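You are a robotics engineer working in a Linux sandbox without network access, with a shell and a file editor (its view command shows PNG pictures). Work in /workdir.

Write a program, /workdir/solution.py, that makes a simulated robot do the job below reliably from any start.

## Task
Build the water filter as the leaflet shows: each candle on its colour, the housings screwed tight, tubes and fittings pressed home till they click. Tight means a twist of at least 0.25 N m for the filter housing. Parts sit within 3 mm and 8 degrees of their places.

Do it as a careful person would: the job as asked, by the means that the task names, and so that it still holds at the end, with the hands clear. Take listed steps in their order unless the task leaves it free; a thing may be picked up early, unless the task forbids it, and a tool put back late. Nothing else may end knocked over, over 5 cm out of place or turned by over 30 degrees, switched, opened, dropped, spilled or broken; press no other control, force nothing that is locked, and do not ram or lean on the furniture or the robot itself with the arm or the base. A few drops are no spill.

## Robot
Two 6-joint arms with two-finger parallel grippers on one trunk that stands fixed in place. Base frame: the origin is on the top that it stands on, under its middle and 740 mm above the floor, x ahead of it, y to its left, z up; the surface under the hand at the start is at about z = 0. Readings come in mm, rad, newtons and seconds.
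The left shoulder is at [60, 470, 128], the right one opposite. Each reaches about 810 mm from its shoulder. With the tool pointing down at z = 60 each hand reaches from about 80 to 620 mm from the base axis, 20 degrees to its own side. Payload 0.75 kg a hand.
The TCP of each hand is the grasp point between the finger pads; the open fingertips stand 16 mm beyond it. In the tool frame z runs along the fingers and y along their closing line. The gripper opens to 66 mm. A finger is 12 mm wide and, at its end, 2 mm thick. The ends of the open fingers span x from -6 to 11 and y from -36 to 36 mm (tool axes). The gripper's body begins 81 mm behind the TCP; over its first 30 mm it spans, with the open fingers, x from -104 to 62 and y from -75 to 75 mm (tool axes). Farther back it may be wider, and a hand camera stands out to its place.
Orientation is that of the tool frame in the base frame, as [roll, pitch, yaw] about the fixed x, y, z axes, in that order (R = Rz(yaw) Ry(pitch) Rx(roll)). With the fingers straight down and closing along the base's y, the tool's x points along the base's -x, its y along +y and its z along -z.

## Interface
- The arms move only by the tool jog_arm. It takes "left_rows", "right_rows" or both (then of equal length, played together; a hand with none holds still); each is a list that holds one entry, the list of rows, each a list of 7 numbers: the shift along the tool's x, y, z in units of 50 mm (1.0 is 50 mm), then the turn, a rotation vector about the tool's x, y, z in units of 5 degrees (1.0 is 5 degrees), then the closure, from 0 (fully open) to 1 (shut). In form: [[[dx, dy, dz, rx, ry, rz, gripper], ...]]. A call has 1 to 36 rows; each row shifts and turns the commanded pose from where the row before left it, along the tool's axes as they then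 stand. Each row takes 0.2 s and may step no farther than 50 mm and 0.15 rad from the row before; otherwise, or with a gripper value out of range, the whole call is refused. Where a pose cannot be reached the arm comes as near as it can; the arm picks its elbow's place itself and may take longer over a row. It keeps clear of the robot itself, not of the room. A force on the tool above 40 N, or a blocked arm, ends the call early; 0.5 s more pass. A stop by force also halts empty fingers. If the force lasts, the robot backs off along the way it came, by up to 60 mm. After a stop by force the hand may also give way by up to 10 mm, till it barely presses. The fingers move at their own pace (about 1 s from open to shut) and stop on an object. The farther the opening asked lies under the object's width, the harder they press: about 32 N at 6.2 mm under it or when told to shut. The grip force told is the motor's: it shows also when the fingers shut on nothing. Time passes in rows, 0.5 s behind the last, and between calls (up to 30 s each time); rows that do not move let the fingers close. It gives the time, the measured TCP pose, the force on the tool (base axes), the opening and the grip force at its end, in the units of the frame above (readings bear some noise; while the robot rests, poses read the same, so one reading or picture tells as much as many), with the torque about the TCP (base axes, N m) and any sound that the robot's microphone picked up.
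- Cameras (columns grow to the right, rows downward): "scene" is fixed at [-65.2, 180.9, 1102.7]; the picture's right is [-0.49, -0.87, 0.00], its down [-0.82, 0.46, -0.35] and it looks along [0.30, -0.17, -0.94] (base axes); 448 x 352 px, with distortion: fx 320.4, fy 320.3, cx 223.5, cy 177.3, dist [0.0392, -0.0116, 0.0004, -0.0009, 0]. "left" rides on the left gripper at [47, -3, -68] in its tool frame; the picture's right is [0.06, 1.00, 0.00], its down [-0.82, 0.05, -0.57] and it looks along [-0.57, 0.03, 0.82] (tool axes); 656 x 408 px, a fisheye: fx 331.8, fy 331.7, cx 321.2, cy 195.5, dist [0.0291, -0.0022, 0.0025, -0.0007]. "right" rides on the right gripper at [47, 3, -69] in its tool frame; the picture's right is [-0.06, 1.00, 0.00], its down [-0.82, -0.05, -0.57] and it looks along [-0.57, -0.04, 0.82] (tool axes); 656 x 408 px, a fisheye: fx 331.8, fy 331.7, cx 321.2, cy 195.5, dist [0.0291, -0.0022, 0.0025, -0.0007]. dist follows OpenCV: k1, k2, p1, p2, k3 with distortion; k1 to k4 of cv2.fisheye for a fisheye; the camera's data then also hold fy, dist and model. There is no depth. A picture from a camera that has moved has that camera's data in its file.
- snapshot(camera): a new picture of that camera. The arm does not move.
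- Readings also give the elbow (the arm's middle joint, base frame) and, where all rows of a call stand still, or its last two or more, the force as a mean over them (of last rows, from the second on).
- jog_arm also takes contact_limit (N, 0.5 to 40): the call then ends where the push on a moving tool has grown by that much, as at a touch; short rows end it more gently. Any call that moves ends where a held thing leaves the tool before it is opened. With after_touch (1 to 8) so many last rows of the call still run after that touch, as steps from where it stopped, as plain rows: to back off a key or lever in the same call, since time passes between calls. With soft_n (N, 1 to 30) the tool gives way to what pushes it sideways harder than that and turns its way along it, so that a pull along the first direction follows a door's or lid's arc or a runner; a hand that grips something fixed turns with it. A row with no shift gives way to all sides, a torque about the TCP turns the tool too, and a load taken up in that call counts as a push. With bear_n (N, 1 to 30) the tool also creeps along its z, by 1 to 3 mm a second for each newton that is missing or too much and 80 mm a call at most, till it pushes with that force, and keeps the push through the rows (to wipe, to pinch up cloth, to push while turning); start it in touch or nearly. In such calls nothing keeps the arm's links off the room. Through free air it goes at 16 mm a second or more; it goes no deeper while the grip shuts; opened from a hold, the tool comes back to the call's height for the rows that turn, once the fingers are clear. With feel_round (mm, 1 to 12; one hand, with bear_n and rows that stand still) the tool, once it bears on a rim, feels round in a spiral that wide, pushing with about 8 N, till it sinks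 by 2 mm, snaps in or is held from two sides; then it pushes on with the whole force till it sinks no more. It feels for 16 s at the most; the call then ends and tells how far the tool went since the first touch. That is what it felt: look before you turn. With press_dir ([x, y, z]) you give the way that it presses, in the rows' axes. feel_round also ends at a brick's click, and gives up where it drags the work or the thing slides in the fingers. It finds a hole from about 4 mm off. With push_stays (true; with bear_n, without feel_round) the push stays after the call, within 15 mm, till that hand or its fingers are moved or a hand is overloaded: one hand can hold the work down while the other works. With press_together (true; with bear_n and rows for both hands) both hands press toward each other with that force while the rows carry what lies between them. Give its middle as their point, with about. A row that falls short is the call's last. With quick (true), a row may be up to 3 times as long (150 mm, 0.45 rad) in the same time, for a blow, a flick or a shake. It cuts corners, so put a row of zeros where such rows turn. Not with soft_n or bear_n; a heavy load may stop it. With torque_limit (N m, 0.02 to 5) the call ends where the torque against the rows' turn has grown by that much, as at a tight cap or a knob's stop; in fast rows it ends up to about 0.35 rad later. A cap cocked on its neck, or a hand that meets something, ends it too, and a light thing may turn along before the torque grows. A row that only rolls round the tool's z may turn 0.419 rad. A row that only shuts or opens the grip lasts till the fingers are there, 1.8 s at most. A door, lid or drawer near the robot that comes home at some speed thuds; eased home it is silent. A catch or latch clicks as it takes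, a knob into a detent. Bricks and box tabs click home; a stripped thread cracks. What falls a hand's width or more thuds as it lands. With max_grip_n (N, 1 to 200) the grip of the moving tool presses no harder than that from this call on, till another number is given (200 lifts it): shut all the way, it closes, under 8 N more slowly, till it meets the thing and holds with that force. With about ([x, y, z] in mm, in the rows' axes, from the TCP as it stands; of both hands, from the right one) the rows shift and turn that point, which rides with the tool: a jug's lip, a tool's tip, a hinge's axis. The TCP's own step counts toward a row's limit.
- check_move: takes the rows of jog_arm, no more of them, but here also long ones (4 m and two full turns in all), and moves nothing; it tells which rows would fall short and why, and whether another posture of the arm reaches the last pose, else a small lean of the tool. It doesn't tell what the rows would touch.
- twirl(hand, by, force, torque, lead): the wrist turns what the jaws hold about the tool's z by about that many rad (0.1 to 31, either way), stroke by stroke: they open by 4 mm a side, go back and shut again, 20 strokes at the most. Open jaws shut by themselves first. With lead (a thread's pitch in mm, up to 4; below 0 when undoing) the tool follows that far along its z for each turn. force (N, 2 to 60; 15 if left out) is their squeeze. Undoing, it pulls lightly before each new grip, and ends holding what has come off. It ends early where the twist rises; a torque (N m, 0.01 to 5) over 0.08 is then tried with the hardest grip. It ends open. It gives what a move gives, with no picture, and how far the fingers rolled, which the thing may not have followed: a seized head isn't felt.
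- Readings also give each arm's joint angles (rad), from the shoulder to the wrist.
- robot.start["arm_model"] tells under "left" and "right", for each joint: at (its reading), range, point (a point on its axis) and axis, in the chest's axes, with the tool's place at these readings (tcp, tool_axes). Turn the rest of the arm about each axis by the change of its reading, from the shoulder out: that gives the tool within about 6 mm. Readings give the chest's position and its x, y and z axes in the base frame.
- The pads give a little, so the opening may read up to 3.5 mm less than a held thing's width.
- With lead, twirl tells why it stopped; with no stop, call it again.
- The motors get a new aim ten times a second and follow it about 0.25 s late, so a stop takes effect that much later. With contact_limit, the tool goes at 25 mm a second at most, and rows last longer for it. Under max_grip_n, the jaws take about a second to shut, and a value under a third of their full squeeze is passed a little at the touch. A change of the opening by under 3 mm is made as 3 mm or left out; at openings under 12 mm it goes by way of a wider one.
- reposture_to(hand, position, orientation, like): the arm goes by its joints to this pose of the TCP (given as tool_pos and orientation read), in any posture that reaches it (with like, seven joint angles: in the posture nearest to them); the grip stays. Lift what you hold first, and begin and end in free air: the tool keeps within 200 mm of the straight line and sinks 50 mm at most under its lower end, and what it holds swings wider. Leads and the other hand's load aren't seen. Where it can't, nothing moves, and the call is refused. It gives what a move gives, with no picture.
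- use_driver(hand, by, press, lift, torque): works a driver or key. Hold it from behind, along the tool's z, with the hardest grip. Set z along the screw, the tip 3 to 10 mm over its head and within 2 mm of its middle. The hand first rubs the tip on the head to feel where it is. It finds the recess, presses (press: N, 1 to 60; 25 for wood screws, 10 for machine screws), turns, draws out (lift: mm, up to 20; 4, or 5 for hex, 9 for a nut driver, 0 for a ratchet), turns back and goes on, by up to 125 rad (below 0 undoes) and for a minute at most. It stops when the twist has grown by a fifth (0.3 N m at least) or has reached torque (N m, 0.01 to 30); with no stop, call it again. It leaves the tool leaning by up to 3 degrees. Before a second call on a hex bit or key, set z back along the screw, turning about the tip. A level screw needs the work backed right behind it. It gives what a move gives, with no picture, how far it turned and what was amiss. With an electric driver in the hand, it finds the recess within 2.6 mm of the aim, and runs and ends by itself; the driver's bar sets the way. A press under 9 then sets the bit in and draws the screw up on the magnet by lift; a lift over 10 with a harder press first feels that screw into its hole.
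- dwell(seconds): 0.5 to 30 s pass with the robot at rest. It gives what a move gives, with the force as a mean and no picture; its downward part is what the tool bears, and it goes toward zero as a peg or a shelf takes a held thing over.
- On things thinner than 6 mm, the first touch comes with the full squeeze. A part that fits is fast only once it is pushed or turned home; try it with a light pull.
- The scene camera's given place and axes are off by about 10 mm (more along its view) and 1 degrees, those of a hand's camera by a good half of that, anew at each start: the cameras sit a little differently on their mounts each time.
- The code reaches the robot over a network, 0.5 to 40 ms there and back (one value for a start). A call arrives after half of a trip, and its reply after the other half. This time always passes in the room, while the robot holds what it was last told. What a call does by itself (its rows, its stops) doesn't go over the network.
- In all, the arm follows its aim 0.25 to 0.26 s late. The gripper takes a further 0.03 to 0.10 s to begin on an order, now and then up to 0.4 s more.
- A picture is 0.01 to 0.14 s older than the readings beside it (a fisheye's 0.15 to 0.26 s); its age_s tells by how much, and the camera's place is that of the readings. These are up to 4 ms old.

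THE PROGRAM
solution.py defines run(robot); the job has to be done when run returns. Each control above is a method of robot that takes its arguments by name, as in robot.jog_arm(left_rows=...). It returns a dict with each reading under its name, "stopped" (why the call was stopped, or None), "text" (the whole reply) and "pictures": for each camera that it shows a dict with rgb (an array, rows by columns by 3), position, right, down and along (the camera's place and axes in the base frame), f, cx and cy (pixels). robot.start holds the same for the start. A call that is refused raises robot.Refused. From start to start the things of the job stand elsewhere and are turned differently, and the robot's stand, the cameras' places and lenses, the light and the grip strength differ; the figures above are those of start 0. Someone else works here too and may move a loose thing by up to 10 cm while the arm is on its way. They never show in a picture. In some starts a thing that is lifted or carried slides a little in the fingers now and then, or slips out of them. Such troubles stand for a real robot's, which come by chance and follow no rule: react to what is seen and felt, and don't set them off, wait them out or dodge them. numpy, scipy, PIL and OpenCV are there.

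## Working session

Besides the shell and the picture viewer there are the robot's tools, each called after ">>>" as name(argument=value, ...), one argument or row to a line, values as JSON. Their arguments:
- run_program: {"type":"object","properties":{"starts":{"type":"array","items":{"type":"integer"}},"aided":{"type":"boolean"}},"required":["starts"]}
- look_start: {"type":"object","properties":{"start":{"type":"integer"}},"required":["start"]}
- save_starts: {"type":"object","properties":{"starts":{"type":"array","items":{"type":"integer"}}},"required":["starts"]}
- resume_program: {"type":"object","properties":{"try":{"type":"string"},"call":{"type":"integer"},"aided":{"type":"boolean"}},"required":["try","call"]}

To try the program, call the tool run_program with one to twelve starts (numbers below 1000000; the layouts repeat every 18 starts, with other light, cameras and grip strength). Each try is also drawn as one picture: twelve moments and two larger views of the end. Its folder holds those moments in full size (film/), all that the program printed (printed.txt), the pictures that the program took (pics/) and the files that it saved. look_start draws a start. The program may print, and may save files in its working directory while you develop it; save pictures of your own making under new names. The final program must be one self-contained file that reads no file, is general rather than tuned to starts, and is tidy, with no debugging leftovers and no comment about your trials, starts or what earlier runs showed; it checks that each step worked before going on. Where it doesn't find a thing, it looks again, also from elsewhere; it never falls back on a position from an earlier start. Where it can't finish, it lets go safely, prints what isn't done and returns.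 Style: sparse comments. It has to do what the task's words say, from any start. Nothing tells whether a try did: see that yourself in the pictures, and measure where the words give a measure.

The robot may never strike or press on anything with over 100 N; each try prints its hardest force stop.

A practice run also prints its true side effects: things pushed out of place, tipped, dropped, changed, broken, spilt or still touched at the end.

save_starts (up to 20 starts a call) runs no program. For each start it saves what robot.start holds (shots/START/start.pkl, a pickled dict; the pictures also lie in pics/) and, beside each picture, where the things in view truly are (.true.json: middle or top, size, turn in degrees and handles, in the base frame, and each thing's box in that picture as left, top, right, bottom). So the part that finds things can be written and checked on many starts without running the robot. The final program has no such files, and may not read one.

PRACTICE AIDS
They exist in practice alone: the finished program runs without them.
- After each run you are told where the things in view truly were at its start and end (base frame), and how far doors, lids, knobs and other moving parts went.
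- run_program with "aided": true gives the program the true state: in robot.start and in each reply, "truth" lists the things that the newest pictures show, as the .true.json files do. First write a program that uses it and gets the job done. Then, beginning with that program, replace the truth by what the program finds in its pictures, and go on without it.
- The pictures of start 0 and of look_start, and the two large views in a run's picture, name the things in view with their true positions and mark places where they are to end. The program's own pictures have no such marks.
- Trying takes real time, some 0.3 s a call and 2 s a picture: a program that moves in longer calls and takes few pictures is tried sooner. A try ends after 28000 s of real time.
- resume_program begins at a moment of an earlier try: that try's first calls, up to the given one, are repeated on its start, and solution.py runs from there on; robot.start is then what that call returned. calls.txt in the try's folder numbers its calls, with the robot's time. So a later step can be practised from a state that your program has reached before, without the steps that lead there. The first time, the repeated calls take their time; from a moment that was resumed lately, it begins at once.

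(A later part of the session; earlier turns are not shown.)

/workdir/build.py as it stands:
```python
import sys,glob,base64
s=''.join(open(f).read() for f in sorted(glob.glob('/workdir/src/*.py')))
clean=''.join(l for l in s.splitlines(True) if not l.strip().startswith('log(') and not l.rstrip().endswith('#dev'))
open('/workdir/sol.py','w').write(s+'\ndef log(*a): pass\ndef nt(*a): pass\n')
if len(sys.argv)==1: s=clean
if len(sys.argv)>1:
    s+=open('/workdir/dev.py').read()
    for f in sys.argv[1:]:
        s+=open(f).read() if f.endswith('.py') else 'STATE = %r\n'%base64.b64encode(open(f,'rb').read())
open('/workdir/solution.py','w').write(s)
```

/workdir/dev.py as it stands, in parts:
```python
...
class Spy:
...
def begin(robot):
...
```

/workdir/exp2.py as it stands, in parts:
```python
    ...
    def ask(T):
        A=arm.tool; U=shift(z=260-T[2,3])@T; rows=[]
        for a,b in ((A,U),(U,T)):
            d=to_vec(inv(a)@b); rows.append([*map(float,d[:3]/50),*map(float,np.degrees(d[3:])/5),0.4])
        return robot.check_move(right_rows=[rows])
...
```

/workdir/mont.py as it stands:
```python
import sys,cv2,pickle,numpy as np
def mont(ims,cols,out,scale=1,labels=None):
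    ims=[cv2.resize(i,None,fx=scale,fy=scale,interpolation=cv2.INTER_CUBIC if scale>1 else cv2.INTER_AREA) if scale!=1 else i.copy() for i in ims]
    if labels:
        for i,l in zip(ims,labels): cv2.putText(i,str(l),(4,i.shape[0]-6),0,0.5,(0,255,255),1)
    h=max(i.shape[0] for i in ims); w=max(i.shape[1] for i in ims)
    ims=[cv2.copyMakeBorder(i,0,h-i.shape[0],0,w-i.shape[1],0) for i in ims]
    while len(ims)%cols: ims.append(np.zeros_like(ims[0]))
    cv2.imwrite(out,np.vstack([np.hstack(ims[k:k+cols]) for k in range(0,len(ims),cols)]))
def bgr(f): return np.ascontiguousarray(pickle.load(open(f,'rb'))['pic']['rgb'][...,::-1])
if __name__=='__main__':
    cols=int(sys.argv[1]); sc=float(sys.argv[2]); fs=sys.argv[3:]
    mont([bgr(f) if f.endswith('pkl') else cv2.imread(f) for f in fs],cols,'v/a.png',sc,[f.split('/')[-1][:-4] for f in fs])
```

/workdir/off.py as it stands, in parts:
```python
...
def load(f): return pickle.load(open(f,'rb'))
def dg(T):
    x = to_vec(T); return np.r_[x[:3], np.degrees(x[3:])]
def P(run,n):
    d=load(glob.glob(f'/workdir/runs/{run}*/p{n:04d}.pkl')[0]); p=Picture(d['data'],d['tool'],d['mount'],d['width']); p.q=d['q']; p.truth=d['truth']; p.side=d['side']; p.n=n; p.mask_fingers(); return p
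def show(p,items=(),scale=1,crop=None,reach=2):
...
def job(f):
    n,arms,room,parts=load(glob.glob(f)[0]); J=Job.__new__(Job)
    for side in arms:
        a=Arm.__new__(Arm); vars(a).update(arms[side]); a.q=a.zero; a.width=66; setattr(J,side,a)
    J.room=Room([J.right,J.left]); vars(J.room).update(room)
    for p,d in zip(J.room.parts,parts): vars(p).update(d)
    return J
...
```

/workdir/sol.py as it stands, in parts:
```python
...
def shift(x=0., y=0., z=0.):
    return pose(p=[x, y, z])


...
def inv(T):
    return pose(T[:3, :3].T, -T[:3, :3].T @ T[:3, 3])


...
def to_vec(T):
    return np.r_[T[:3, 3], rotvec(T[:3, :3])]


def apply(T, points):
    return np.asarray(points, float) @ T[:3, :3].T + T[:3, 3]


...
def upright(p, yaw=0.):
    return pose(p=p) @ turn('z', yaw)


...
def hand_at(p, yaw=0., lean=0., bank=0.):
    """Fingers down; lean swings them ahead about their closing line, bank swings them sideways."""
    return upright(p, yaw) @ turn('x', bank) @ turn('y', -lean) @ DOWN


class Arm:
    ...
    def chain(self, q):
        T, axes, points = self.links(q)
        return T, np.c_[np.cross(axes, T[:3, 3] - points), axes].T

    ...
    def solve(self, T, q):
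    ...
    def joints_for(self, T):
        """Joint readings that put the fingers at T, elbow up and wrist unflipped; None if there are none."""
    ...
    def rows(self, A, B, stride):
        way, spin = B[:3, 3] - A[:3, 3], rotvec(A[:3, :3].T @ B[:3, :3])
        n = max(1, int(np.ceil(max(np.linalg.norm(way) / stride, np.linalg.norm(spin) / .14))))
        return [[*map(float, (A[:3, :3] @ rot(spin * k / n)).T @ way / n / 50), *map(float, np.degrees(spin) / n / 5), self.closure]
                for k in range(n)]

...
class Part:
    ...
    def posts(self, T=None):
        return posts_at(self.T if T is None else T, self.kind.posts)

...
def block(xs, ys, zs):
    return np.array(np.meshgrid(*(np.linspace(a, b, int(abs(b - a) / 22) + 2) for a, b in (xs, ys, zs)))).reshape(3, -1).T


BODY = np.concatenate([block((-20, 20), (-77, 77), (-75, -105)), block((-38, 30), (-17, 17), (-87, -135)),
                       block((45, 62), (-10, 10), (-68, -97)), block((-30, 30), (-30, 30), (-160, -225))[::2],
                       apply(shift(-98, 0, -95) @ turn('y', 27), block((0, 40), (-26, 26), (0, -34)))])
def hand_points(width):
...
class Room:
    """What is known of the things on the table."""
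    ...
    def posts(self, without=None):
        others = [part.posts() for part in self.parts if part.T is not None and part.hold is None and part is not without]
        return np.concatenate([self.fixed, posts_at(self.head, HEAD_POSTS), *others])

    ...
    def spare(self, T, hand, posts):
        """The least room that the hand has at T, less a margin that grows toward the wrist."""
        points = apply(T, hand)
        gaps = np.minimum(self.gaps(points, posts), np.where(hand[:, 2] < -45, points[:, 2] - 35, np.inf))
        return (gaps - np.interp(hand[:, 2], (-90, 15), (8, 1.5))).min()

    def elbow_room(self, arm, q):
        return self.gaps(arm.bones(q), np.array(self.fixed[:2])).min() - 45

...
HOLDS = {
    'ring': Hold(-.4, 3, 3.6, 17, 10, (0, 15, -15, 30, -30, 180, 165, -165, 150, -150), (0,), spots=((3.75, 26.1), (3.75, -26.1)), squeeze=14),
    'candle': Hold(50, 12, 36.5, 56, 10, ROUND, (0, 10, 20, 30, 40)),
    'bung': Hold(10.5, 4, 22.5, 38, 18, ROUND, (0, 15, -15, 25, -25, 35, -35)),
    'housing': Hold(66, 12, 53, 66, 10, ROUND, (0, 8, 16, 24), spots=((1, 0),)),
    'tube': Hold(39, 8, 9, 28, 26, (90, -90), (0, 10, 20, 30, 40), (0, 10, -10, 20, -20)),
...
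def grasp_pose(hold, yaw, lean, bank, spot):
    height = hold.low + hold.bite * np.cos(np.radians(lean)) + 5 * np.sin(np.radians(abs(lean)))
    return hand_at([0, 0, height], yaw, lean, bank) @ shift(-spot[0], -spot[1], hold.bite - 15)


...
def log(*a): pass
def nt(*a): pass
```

```bash
cd /workdir && cat > /tmp/a.py <<'E'
import sys; sys.path.insert(0,'/workdir')
from off import *
import re,collections
out=load('runs/022_start3/ask.pkl')
print(out[0][4].keys())
c=collections.OrderedDict()
for o in out: c.setdefault(re.sub(r'-?[\d.]+','#',o[4]['text']),[]).append(o)
for k,(t,v) in enumerate(c.items()): print(k,len(v),v[0][4]['text'][:400])
code={id(o):k for k,v in enumerate(c.values()) for o in v}
for p in dict.fromkeys(o[0] for o in out):
    print(p, ' '.join('%4d'%y for y in range(-180,180,30)))
    for lean in (-25,-15,0,15,25):
        d={o[2]:code[id(o)] for o in out if o[0]==p and o[1]==lean}
        print('%11d'%lean,' '.join('%4s'%d.get(y,'.') for y in range(-180,180,30)))
rec=load('runs/022_start3/rec.pkl')
J=job('runs/021_start3/s0061.pkl'); a=J.right
for s,k,q,f,m in rec:
    T,Jc=a.chain(q)
    if k==0: T0=T; q0=q
    qc=a.solve(shift(z=-3*k)@T0,q0)
    print(k,dg(inv(T0)@T),(qc-q)*1000,-Jc.T@np.r_[f,m],f)
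E
python3 /tmp/a.py | cut -c1-420; cat runs/022_start3/log.txt
```

```text
dict_keys(['stopped', 'text', 'right hand would fall short'])
0 16 right hand would fall short: row 1, 2 (row 1: joint 6 at its end (1 is at the shoulder); short by 68.0 mm and 0.646 rad; no clear posture reaches the last pose from here)
1 57 right hand would fall short: row 2 (row 2: the arm would meet the robot's body; short by 47.0 mm and 0.0 rad; no clear posture reaches the last pose from here; it does with the tool turned by [0.209, 0.122, 0.122] rad about the base axes)
2 34 every row is in reach
3 107 right hand would fall short: row 2 (row 2: the arm would meet the robot's body; short by 47.0 mm and 0.0 rad; no clear posture reaches the last pose from here)
4 12 right hand would fall short: row 1, 2 (row 1: joint 6 at its end (1 is at the shoulder); short by 32.0 mm and 0.244 rad; no clear posture reaches the last pose from here; it does with the tool turned by [0.262, 0.454, 0.0] rad about the base axes)
5 4 right hand would fall short: row 1, 2 (row 1: joint 6 at its end (1 is at the shoulder); short by 30.0 mm and 0.244 rad; another posture of the arm reaches the last pose)
6 1 right hand would fall short: row 2 (row 2: the arm would meet the robot's body; short by 66.0 mm and 0.0 rad; another posture of the arm reaches the last pose)
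(168, -592) -180 -150 -120  -90  -60  -30    0   30   60   90  120  150
        -25    0    1    2    2    2    2    2    1    1    3    1    4
        -15    4    1    1    2    2    2    2    1    1    1    1    4
          0    4    1    1    2    2    2    1    1    1    1    2    5
         15    4    1    1    1    2    1    1    1    1    2    .    5
         25    2    1    1    1    1    1    3    1    1    2    .    5
(110, -595) -180 -150 -120  -90  -60  -30    0   30   60   90  120  150
        -25    0    3    1    2    2    1    3    3    3    3    0    0
        -15    0    3    1    2    2    3    3    3    3    3    4    0
          0    0    3    1    1    1    3    3    3    3    1    4    0
         15    0    3    3    1    1    3    3    3    1    1    .    0
         25    3    3    3    3    3    3    3    3    1    2    .    4
(189, -528) -180 -150 -120  -90  -60  -30    0   30   60   90  120  150
        -25    0    3    3    3    6    2    2    1    3    3    3    3
        -15    4    3    3    3    1    2    2    3    3    3    3    1
          0    4    3    3    3    3    2    1    3    3    3    3    .
         15    5    3    3    3    3    1    1    3    3    3    1    .
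         25    2    1    3    3    3    1    3    3    3    3    1    .
(164, -557) -180 -150 -120  -90  -60  -30    0   30   60   90  120  150
        -25    0    3    3    3    2    2    3    3    3    3    3    0
        -15    0    3    3    3    2    2    3    3    3    3    3    4
          0    0    3    3    3    1    1    3    3    3    3    1    4
         15    0    3    3    3    1    1    3    3    3    3    2    .
         25    3    3    3    3    3    3    3    3    3    3    2    .
0 [0. 0. 0. 0. 0. 0.] [0. 0. 0. 0. 0. 0.] [-441.77 1033.07 1068.03 -228.55  167.61    0.04] [-1.2  1.3  3.3]
1 [-0.37  0.41  3.1  -0.13 -0.   -0.  ] [ 1.05 -0.79  0.59 -1.85  1.92  2.33] [-342.79 1061.4  1152.81 -176.46  212.46   -0.06] [-0.8  1.4  3.3]
2 [-0.12  0.29  5.6  -0.13 -0.    0.  ] [ 0.61  1.22  0.23 -1.87  0.26  1.9 ] [ -71.17 1234.74 1277.09  -38.85  212.82   -0.01] [0.1 1.1 3.9]
3 [-0.16  0.39  5.9  -0.13 -0.   -0.  ] [  0.5    8.19   3.54  -1.83 -10.     1.74] [-255.84 3278.44 1677.4  -132.93 -486.1    -0.01] [-1.6 -2.  12.4]
4 [-0.16  0.39  6.   -0.13 -0.    0.  ] [  0.5   16.04   6.61  -1.79 -20.94   1.68] [-383.82 5775.3  3157.61 -200.95 -730.54    0.04] [-2.4 -3.  21.6]
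5 [-0.25  0.35  6.   -0.13 -0.    0.  ] [  0.83  24.19   9.8   -1.74 -32.28   1.95] [ -270.76  9483.01  4403.62  -147.96 -1678.13     0.17] [-3.5 -7.6 36.4]
0 [0. 0. 0. 0. 0. 0.] [0. 0. 0. 0. 0. 0.] [ 344.29 1666.13 1454.93  -30.61  459.48   -0.16] [1.  0.6 3.7]
1 [ 1.26  0.4   2.94  0.    0.   -0.  ] [-1.19 -0.39 -0.3   0.5   0.94 -1.44] [ 168.96 1707.73 1465.66  -64.37  435.26   -0.14] [0.6 0.7 3.8]
2 [ 1.85  0.5   4.44  0.    0.   -0.26] [-1.6   2.79  1.08  4.43 -3.21 -1.5 ] [ 247.76 3895.04 1951.74  -89.26  278.86   -0.14] [-0.1 -2.6  9.8]
3 [ 1.94  0.5   4.39  0.03 -0.34 -0.21] [-0.72 11.65 -1.51  0.87 -4.19  0.79] [1120.   5927.18 1664.63   70.69 -106.1    -0.02] [ 0.4 -8.6 16. ]
4 [ 1.98  0.4   4.48 -0.1  -0.4  -0.21] [  0.93  18.46   0.64   0.83 -13.48   1.06] [ 915.34 8466.9  2204.88  -13.71 -340.78   -0.02] [ -1.1 -12.3  23. ]
5 [ 2.07  0.4   4.44 -0.1  -0.63 -0.21] [  1.71  26.92  -0.53   0.5  -17.28   1.04] [  784.62 10551.3   2354.51   -58.9   -656.11    -0.04] [ -2.5 -16.3  29. ]
6 [ 0.77  3.    4.5  -0.25 -1.15 -0.41] [ -3.54  36.28  -2.84  -7.92 -16.96   6.67] [-560.27  999.67 1979.12 -224.    695.44   -0.26] [-0.2  4.4  1.3]
7 [-0.34  2.3   4.46 -0.07 -1.38 -0.41] [ -3.61  43.41   0.39   2.03 -21.46  -4.05] [-577.33 2124.47 1837.1  -219.95  424.2    -0.17] [-1.   1.5  4.7]
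8 [-0.95  2.    5.3  -0.01 -1.66 -0.51] [ -3.38  48.62   1.62   2.58 -22.85  -3.51] [-525.22 3063.71 1866.82 -215.24  281.79   -0.15] [-1.4 -0.5  7.4]
9 [-0.91  1.8   5.39 -0.12 -1.83 -0.51] [ -1.21  56.14   1.88  -0.44 -29.5    0.08] [-180.77 5392.99 1854.47 -171.74  -76.89   -0.11] [-2.  -5.9 14.2]
10 [-0.82  1.7   5.35 -0.24 -2.   -0.52] [  0.77  64.27   1.61  -2.84 -36.24   2.9 ] [ 319.61 7915.82 2050.68 -119.18 -336.46   -0.06] [ -2.2 -11.2  21.4]
11 [-0.82  1.5   5.35 -0.13 -2.23 -0.41] [  0.97  72.99  -0.01   2.37 -38.48  -4.62] [  204.43 10299.32  2356.81  -167.21  -602.52    -0.1 ] [ -3.6 -15.4  28.1]
12 [-0.9   1.7   5.17 -0.23 -2.41 -0.36] [  1.88  81.78  -0.39   2.88 -45.22  -6.47] [-217.2  1315.01 1385.95 -131.45  392.19   -0.18] [-0.1  1.6  2.7]
13 [-2.69  1.    5.12  0.04 -3.04 -0.41] [  1.58  90.17  -0.82   3.44 -40.92  -7.62] [-340.63 1778.69 1556.95 -160.06  371.68   -0.14] [-0.5  1.2  3.9]
14 [-2.63  0.8   6.19 -0.02 -3.04 -0.51] [  2.27  94.45   1.65  10.22 -47.81 -12.65] [ 493.5  3016.52 1536.83  -41.29  315.05   -0.14] [ 0.6 -2.2  7.5]
15 [-2.59  0.7   6.28 -0.04 -3.21 -0.56] [  3.33 102.64   0.78  13.2  -52.75 -14.81] [ 296.27 5918.8  2057.37 -119.11   47.17   -0.09] [-1.1 -6.8 15.5]
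   #18 t=35 jog_arm stopped in row 3 (right hand): the force on the tool passed its limit at 46 N (the readings are from after the stop) []
   #24 t=42 jog_arm stopped in row 3 (right hand): the force on the tool passed its limit at 46 N (the readings are from after the stop) []
```

```bash
cd /workdir; cat > /tmp/a.py <<'E'
import sys; sys.path.insert(0,'/workdir')
from off import *
import re
out=[o for o in load('runs/022_start3/ask.pkl') if 'row 1' not in o[4]['text']]
ok=np.array(['every' in o[4]['text'] for o in out])
print(out[0][4]['right hand would fall short'], [o[4] for o in out if 'every' in o[4]['text']][0])
J=job('runs/021_start3/s0061.pkl'); print('wall',dg(J.room.wall), J.right.points, J.right.limits)
for s in (12,5): print(dg(job(f'runs/021_start{s}/s0061.pkl').room.wall))
from scipy.optimize import differential_evolution
sets={'rail':block((-20, 20), (-77, 77), (-75, -105)),'nob':np.r_[hand_points(40)[:-len(BODY)],BODY[BODY[:,0]>-40]],'all':hand_points(40)}
for name,pts in sets.items():
    W=np.array([apply(o[3],pts) for o in out])
    def gap(x):
        cx,cy,hx,hy,h,r=x
        d=np.stack([np.abs(W[...,0]-cx)-hx,np.abs(W[...,1]-cy)-hy,W[...,2]-h],-1).clip(0)
        return np.linalg.norm(d,axis=-1).min(1)-r
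    f=lambda x:np.log1p(np.exp(-gap(x)*np.where(ok,1,-1)/2)).sum()
    r=differential_evolution(f,[(0,100),(-490,-450),(0,100),(0,100),(0,250),(0,130)],seed=1,maxiter=60,tol=1e-3)
    g=gap(r.x); print(name,r.x,r.fun,((g>0)!=ok).sum(),[(o[:3],round(a)) for o,a,b in zip(out,g,ok) if (a>0)!=b])
E
python3 /tmp/a.py | cut -c1-620
```

```text
row 2 (row 2: the arm would meet the robot's body; short by 47.0 mm and 0.0 rad; no clear posture reaches the last pose from here; it does with the tool turned by [0.209, 0.122, 0.122] rad about the base axes) {'stopped': None, 'text': 'every row is in reach', 'every row is in reach': ''}
wall [ 241.64 -644.83    0.     -0.     -0.    -92.  ] [[  60.  -469.8   80. ]
 [  60.  -469.8  128. ]
 [  59.6 -470.1  433.9]
 [ 214.4 -357.5  491.9]
 [ 291.8 -301.2  520.9]
 [ 290.1 -302.3  416.1]] [[-3.05  3.05]
 [-1.82  1.22]
 [ 0.03  3.11]
 [-3.05  3.05]
 [-1.83  2.2 ]
 [-3.05  3.05]]
[ 407.93 -599.47    0.      0.      0.    -87.  ]
[ 347.67 -590.9     0.      0.      0.    -84.  ]
rail [  35.75 -472.2    70.86   34.32    0.    130.  ] 28.442736422794574 10 [(((168, -592), -25, -120), -5), (((168, -592), -15, 0), -2), (((168, -592), 0, -90), -4), (((168, -592), 15, -60), -10), (((110, -595), 15, 90), 11), (((189, -528), -25, -60), 4), (((189, -528), 0, -30), -6), (((189, -528), 25, 120), 2), (((164, -557), -25, 0), 2), (((164, -557), 25, -180), 1)]
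nob [  56.7  -473.83   44.68   37.89   39.28   69.78] 34.679626966744074 11 [(((168, -592), -25, 30), 0), (((168, -592), -15, -120), 0), (((168, -592), 15, -60), -19), (((168, -592), 25, 60), 1), (((110, -595), 15, 90), 5), (((189, -528), -25, 30), 1), (((189, -528), 0, -30), -2), (((164, -557), -25, -60), -5), (((164, -557), -15, -60), -4), (((164, -557), 15, 120), -8), (((164, -557), 25, 120), -5)]
all [  81.44 -462.7    20.05   48.92   39.06   69.78] 34.45975496703118 11 [(((168, -592), -25, 30), 0), (((168, -592), -15, -120), 0), (((168, -592), 15, -60), -19), (((168, -592), 25, 60), 1), (((110, -595), 15, 90), 5), (((189, -528), -25, 30), 1), (((189, -528), 0, -30), -2), (((164, -557), -25, -60), -5), (((164, -557), -15, -60), -4), (((164, -557), 15, 120), -7), (((164, -557), 25, 120), -5)]
```

```bash
cd /workdir && cat > exp2.py <<'E'
def run(robot):
    r=Spy(robot); arm=Arm(r,'right'); room=Room([arm]); room.wall=upright([241.6,-644.8,0],-92); room.head=shift(250,-200)
    def ask(T):
        U=shift(z=230-T[2,3])@T; rows=[]; h=np.degrees(np.arctan2(T[1,3]+470,T[0,3]-60)); M=hand_at([250,-560,260],-25); N=hand_at([*T[:2,3],260],h); V=shift(z=50)@T
        P=[arm.tool,M,N,U,V]+[shift(z=z)@T for z in range(45,-1,-5)]
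        for a,b in zip(P,P[1:]):
            d=to_vec(inv(a)@b); rows.append([*map(float,d[:3]/50),*map(float,np.degrees(d[3:])/5),0.42])
        return robot.check_move(right_rows=[rows])
    out=[]; hand=hand_points(38); rng=np.random.default_rng(0); t0=time.time()
    for k,p in enumerate(((110,-595),(168,-592),(150,-595),(189,-528),(164,-557))):
        n=0
        for bank,lean,yaw in product((-20,-10,0,10,20),(-35,-25,-15,0,15,25,35),range(-180,180,15)):
            T=shift(*p,5)@grasp_pose(HOLDS['bung'],yaw,lean,bank,(3.75,0))
            if k and rng.random()>.35: continue
            sp=room.spare(T,hand,room.posts())
            if sp<-8: continue
            q=arm.joints_for(T)
            if q is None: continue
            try: a=ask(T)
            except robot.Refused as e: a={'text':'REF '+str(e)}
            out.append((p,lean,yaw,T,a['text'],bank,sp,room.elbow_room(arm,q),q)); n+=1
        log(p,n,time.time()-t0)
    pickle.dump(out,open('ask.pkl','wb'))
E
python3 build.py exp2.py
```

```text
(no output)
```

>>> run_program(
  starts=[3],
  aided=true,
)

```text
start 3: the program ran to its end; ended at 7 s after 258 calls; force stops 0; side effects: none; picture: runs/023_start3/film.png
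truly, at the start (base frame, mm): sealing ring middle [233.0, -511.0, 18.0], turned -89.0 degrees; sediment candle middle [367.0, -129.0, 38.0], turned -78.0 degrees; candle bung middle [110.0, -595.0, 14.0], turned -88.0 degrees; sealing ring middle [321.0, -510.0, 18.0], turned -89.0 degrees; carbon candle middle [378.0, 0.0, 38.0], turned -85.0 degrees; candle bung middle [168.0, -592.0, 14.0], turned -88.0 degrees; sealing ring middle [409.0, -509.0, 18.0], turned -89.0 degrees; mineral candle middle [440.0, -130.0, 38.0], turned -69.0 degrees; candle bung middle [226.0, -590.0, 14.0], turned -88.0 degrees; filter housing middle [419.0, -222.0, 50.0], turned -108.0 degrees; filter housing middle [411.0, -320.0, 50.0], turned -66.0 degrees; filter housing middle [406.0, -429.0, 50.0], turned -89.0 degrees; link tube middle [161.0, 108.0, 32.0], turned -88.0 degrees; link tube middle [211.0, 110.0, 32.0], turned -88.0 degrees; inlet elbow middle [304.0, 97.0, 25.0], turned -88.0 degrees; pressure gauge middle [267.0, 137.0, 26.0], turned -88.0 degrees
truly, at the end (base frame, mm): sealing ring middle [233.0, -511.0, 18.0], turned -89.0 degrees; sediment candle middle [367.0, -129.0, 38.0], turned -78.0 degrees; candle bung middle [110.0, -595.0, 14.0], turned -88.0 degrees; sealing ring middle [321.0, -510.0, 18.0], turned -89.0 degrees; carbon candle middle [378.0, 0.0, 38.0], turned -85.0 degrees; candle bung middle [168.0, -592.0, 14.0], turned -88.0 degrees; sealing ring middle [409.0, -509.0, 18.0], turned -89.0 degrees; mineral candle middle [440.0, -130.0, 38.0], turned -69.0 degrees; candle bung middle [226.0, -590.0, 14.0], turned -88.0 degrees; filter housing middle [419.0, -222.0, 50.0], turned -108.0 degrees; filter housing middle [411.0, -320.0,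 50.0], turned -66.0 degrees; filter housing middle [406.0, -429.0, 50.0], turned -89.0 degrees; link tube middle [161.0, 108.0, 32.0], turned -88.0 degrees; link tube middle [211.0, 110.0, 32.0], turned -88.0 degrees; inlet elbow middle [304.0, 97.0, 25.0], turned -88.0 degrees; pressure gauge middle [267.0, 137.0, 26.0], turned -88.0 degrees
```

```bash
cd /workdir; cat runs/023_start3/log.txt; cat > /tmp/a.py <<'E'
import sys; sys.path.insert(0,'/workdir')
from off import *
import re,collections
out=load('runs/023_start3/ask.pkl')
print(collections.Counter(re.sub(r'.*?\(row \d+: (.*?);.*',r'\1',o[4]) for o in out))
for p in dict.fromkeys(o[0] for o in out):
    print(p,[(o[2],o[1],o[5],round(o[6]),round(o[7])) for o in out if o[0]==p and 'every' in o[4]][:40])
E
python3 /tmp/a.py
```

```text
(110, -595) 13 2.463477373123169
(168, -592) 38 7.95372748374939
(150, -595) 22 11.535938262939453
(189, -528) 129 29.075048685073853
(164, -557) 56 37.33281350135803
Counter({"the arm would meet the robot's body": 198, 'every row is in reach': 54, 'joint 6 at its end (1 is at the shoulder)': 6})
(110, -595) []
(168, -592) [(-15, -15, -20, -8, 64), (120, 0, 20, 3, 51)]
(150, -595) []
(189, -528) [(-15, -35, -20, -3, 103), (0, -35, -20, -3, 128), (-45, -25, -20, 0, 58), (15, -25, -20, 8, 120), (-15, -15, -20, 16, 127), (0, -15, -20, 16, 121), (-180, 15, -20, -2, 6), (-180, 25, -20, 0, 11), (165, 25, -20, -7, -9), (-165, 35, -20, 1, 51), (165, 35, -20, -6, -11), (-15, -35, -10, 2, 75), (0, -35, -10, 2, 108), (0, -25, -10, 18, 110), (-45, -15, -10, 4, 60), (-30, 0, -10, 18, 104), (-180, 25, -10, 16, 44), (165, 25, -10, 6, 22), (-165, 35, -10, 9, 79), (0, -35, 0, 7, 78), (-30, -25, 0, 10, 30), (0, -15, 0, 34, 76), (15, -15, 0, 35, 91), (-15, 0, 0, 14, 73), (135, 15, 0, -2, 39), (-165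, 35, 0, 11, 108), (0, -35, 10, 2, 49), (15, -35, 10, 2, 82), (-30, -25, 10, -4, 1), (-15, -25, 10, 5, 21), (15, -25, 10, 18, 70), (0, -15, 10, 15, 41), (-15, 0, 10, 12, 37), (150, 15, 10, 3, 82), (150, 25, 10, 20, 63), (150, 35, 10, 9, 46), (0, -35, 20, -3, 20), (0, -25, 20, 1, 12), (15, -25, 20, 8, 39), (-15, -15, 20, -7, -7)]
(164, -557) [(-30, -15, -20, 16, 78), (-30, 0, -20, 8, 106), (-30, -15, -10, 4, 48), (-15, -15, 0, -6, 31), (120, 15, 10, 3, 20), (135, 15, 20, 4, 61), (120, 25, 20, 2, 7)]
```

```bash
cd /workdir && cat > /tmp/a.py <<'E'
import sys; sys.path.insert(0,'/workdir')
from off import *
import re,json
D=[]
for o in load('runs/022_start3/ask.pkl'):
    if 'row 1' not in o[4]['text']: D.append((o[3],'every' in o[4]['text'],o[:3]))
for o in load('runs/023_start3/ask.pkl'):
    if 'every' in o[4]: D.append((o[3],True,o[:3])); continue
    k=int(re.search(r'\(row (\d+)',o[4]).group(1))
    if 'body' not in o[4] or k<4: continue
    z=50-5*(k-4); D.append((shift(z=z)@o[3],False,o[:3]))
    if k>4: D.append((shift(z=z+5)@o[3],True,o[:3]))
T=np.array([d[0] for d in D]); ok=np.array([d[1] for d in D]); print(len(D),ok.sum())
from scipy.optimize import differential_evolution
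def gapA(x):
    hx0,hx1,hy,hz,h,r0,r=x
    pts=np.array([(a,b,hz,1) for a in (hx0,(hx0+hx1)/2,hx1) for b in np.linspace(-hy,hy,5)])
    W=np.einsum('nij,pj->npi',T,pts)
    d=np.hypot((np.hypot(W[...,0]-60,W[...,1]+470)-r0).clip(0),(W[...,2]-h).clip(0))
    return d.min(1)-r
def gapB(x):
    hx0,hx1,hy,hz,h,bx,by,r=x
    pts=np.array([(a,b,hz,1) for a in (hx0,(hx0+hx1)/2,hx1) for b in np.linspace(-hy,hy,7)])
    W=np.einsum('nij,pj->npi',T,pts)
    d=np.stack([np.abs(W[...,0]-60)-bx,np.abs(W[...,1]+470)-by,W[...,2]-h],-1).clip(0)
    return np.linalg.norm(d,axis=-1).min(1)-r
for gap,b in ((gapA,[(-100,0),(0,70),(0,90),(-130,0),(0,200),(0,130),(0,150)]),(gapB,[(-100,0),(0,70),(0,90),(-130,0),(0,200),(0,130),(0,130),(0,150)])):
  for seed in (1,2):
    f=lambda x:np.log1p(np.log1p(np.exp(-gap(x)*np.where(ok,1,-1)/1.5))).sum()
    r=differential_evolution(f,b,seed=seed,maxiter=120,tol=1e-3)
    g=gap(r.x); print(r.x,r.fun,((g>0)!=ok).sum(),np.sort(g[~ok])[-8:],np.sort(g[ok])[:8])
for s in range(18):
    f=glob.glob(f'/workdir/shots/{s}/pics/*scene*.true.json')[0]; t=json.load(open(f))
    t=t if isinstance(t,list) else t.get('things',t)
    print(s,[(int(x['centre'][0]),int(x['centre'][1])) for x in t if 'ring' in x['name']][::2],end='; ')
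E
python3 /tmp/a.py | cut -c1-920
```

```text
503 140
[ -5.38   3.97  56.62 -49.12 190.12 130.     5.26] 106.30641064544004 64 [ 0.09  2.04  3.58  4.89  7.09  8.62 14.43 22.55] [-5.26 -5.26 -5.26 -5.26 -5.26 -5.26 -5.26 -5.26]
[ -5.38   3.97  56.63 -49.13 154.91 130.     5.26] 106.30641094889693 64 [ 0.08  2.04  3.58  4.89  7.09  8.62 14.43 22.55] [-5.26 -5.26 -5.26 -5.26 -5.26 -5.26 -5.26 -5.26]
[-55.44  49.98  90.   -39.55 181.06  69.84  65.71   5.35] 119.90786502598544 71 [ 7.71  8.27  8.27  8.73  9.32  9.85 19.93 26.25] [-5.35 -5.35 -5.35 -5.35 -5.35 -5.35 -5.35 -5.35]
[  0.     3.68  39.23 -16.19  51.48  18.08  14.13 112.32] 110.65093157370735 72 [13.24 14.64 14.94 15.41 15.42 16.15 16.4  19.34] [-6.21 -5.59 -5.09 -4.67 -4.62 -3.91 -3.84 -3.8 ]
0 [(234, -460), (409, -448)]; 1 [(227, -451), (403, -438)]; 2 [(286, -446), (462, -437)]; 3 [(233, -511), (409, -509)]; 4 [(240, -451), (415, -472)]; 5 [(293, -440), (468, -421)]; 6 [(277, -460), (453, -443)]; 7 [(255, -472), (430, -485)]; 8 [(220, -461), (396, -464)]; 9 [(198, -441), (374, -436)]; 10 [(273, -441), (449, -451)]; 11 [(240, -486), (416, -482)]; 12 [(236, -454), (412, -446)]; 13 [(207, -471), (383, -473)]; 14 [(361, -456), (536, -443)]; 15 [(284, -464), (459, -447)]; 16 [(255, -443), (431, -445)]; 17 [(287, -469), (463, -471)]; 
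```

```bash
cd /workdir
cat > exp2.py <<'E'
def run(robot):
    J=begin(robot)
    log('head',dg(J.room.head),'wall',None if J.room.wall is None else dg(J.room.wall),'missing',[p.name for p in J.room.parts if p.T is None])
    for p in J.room.parts:
        if p.T is not None: log(p.name,dg(p.T),nt(J,p,p.T))
E
python3 build.py exp2.py
```

```text
(no output)
```

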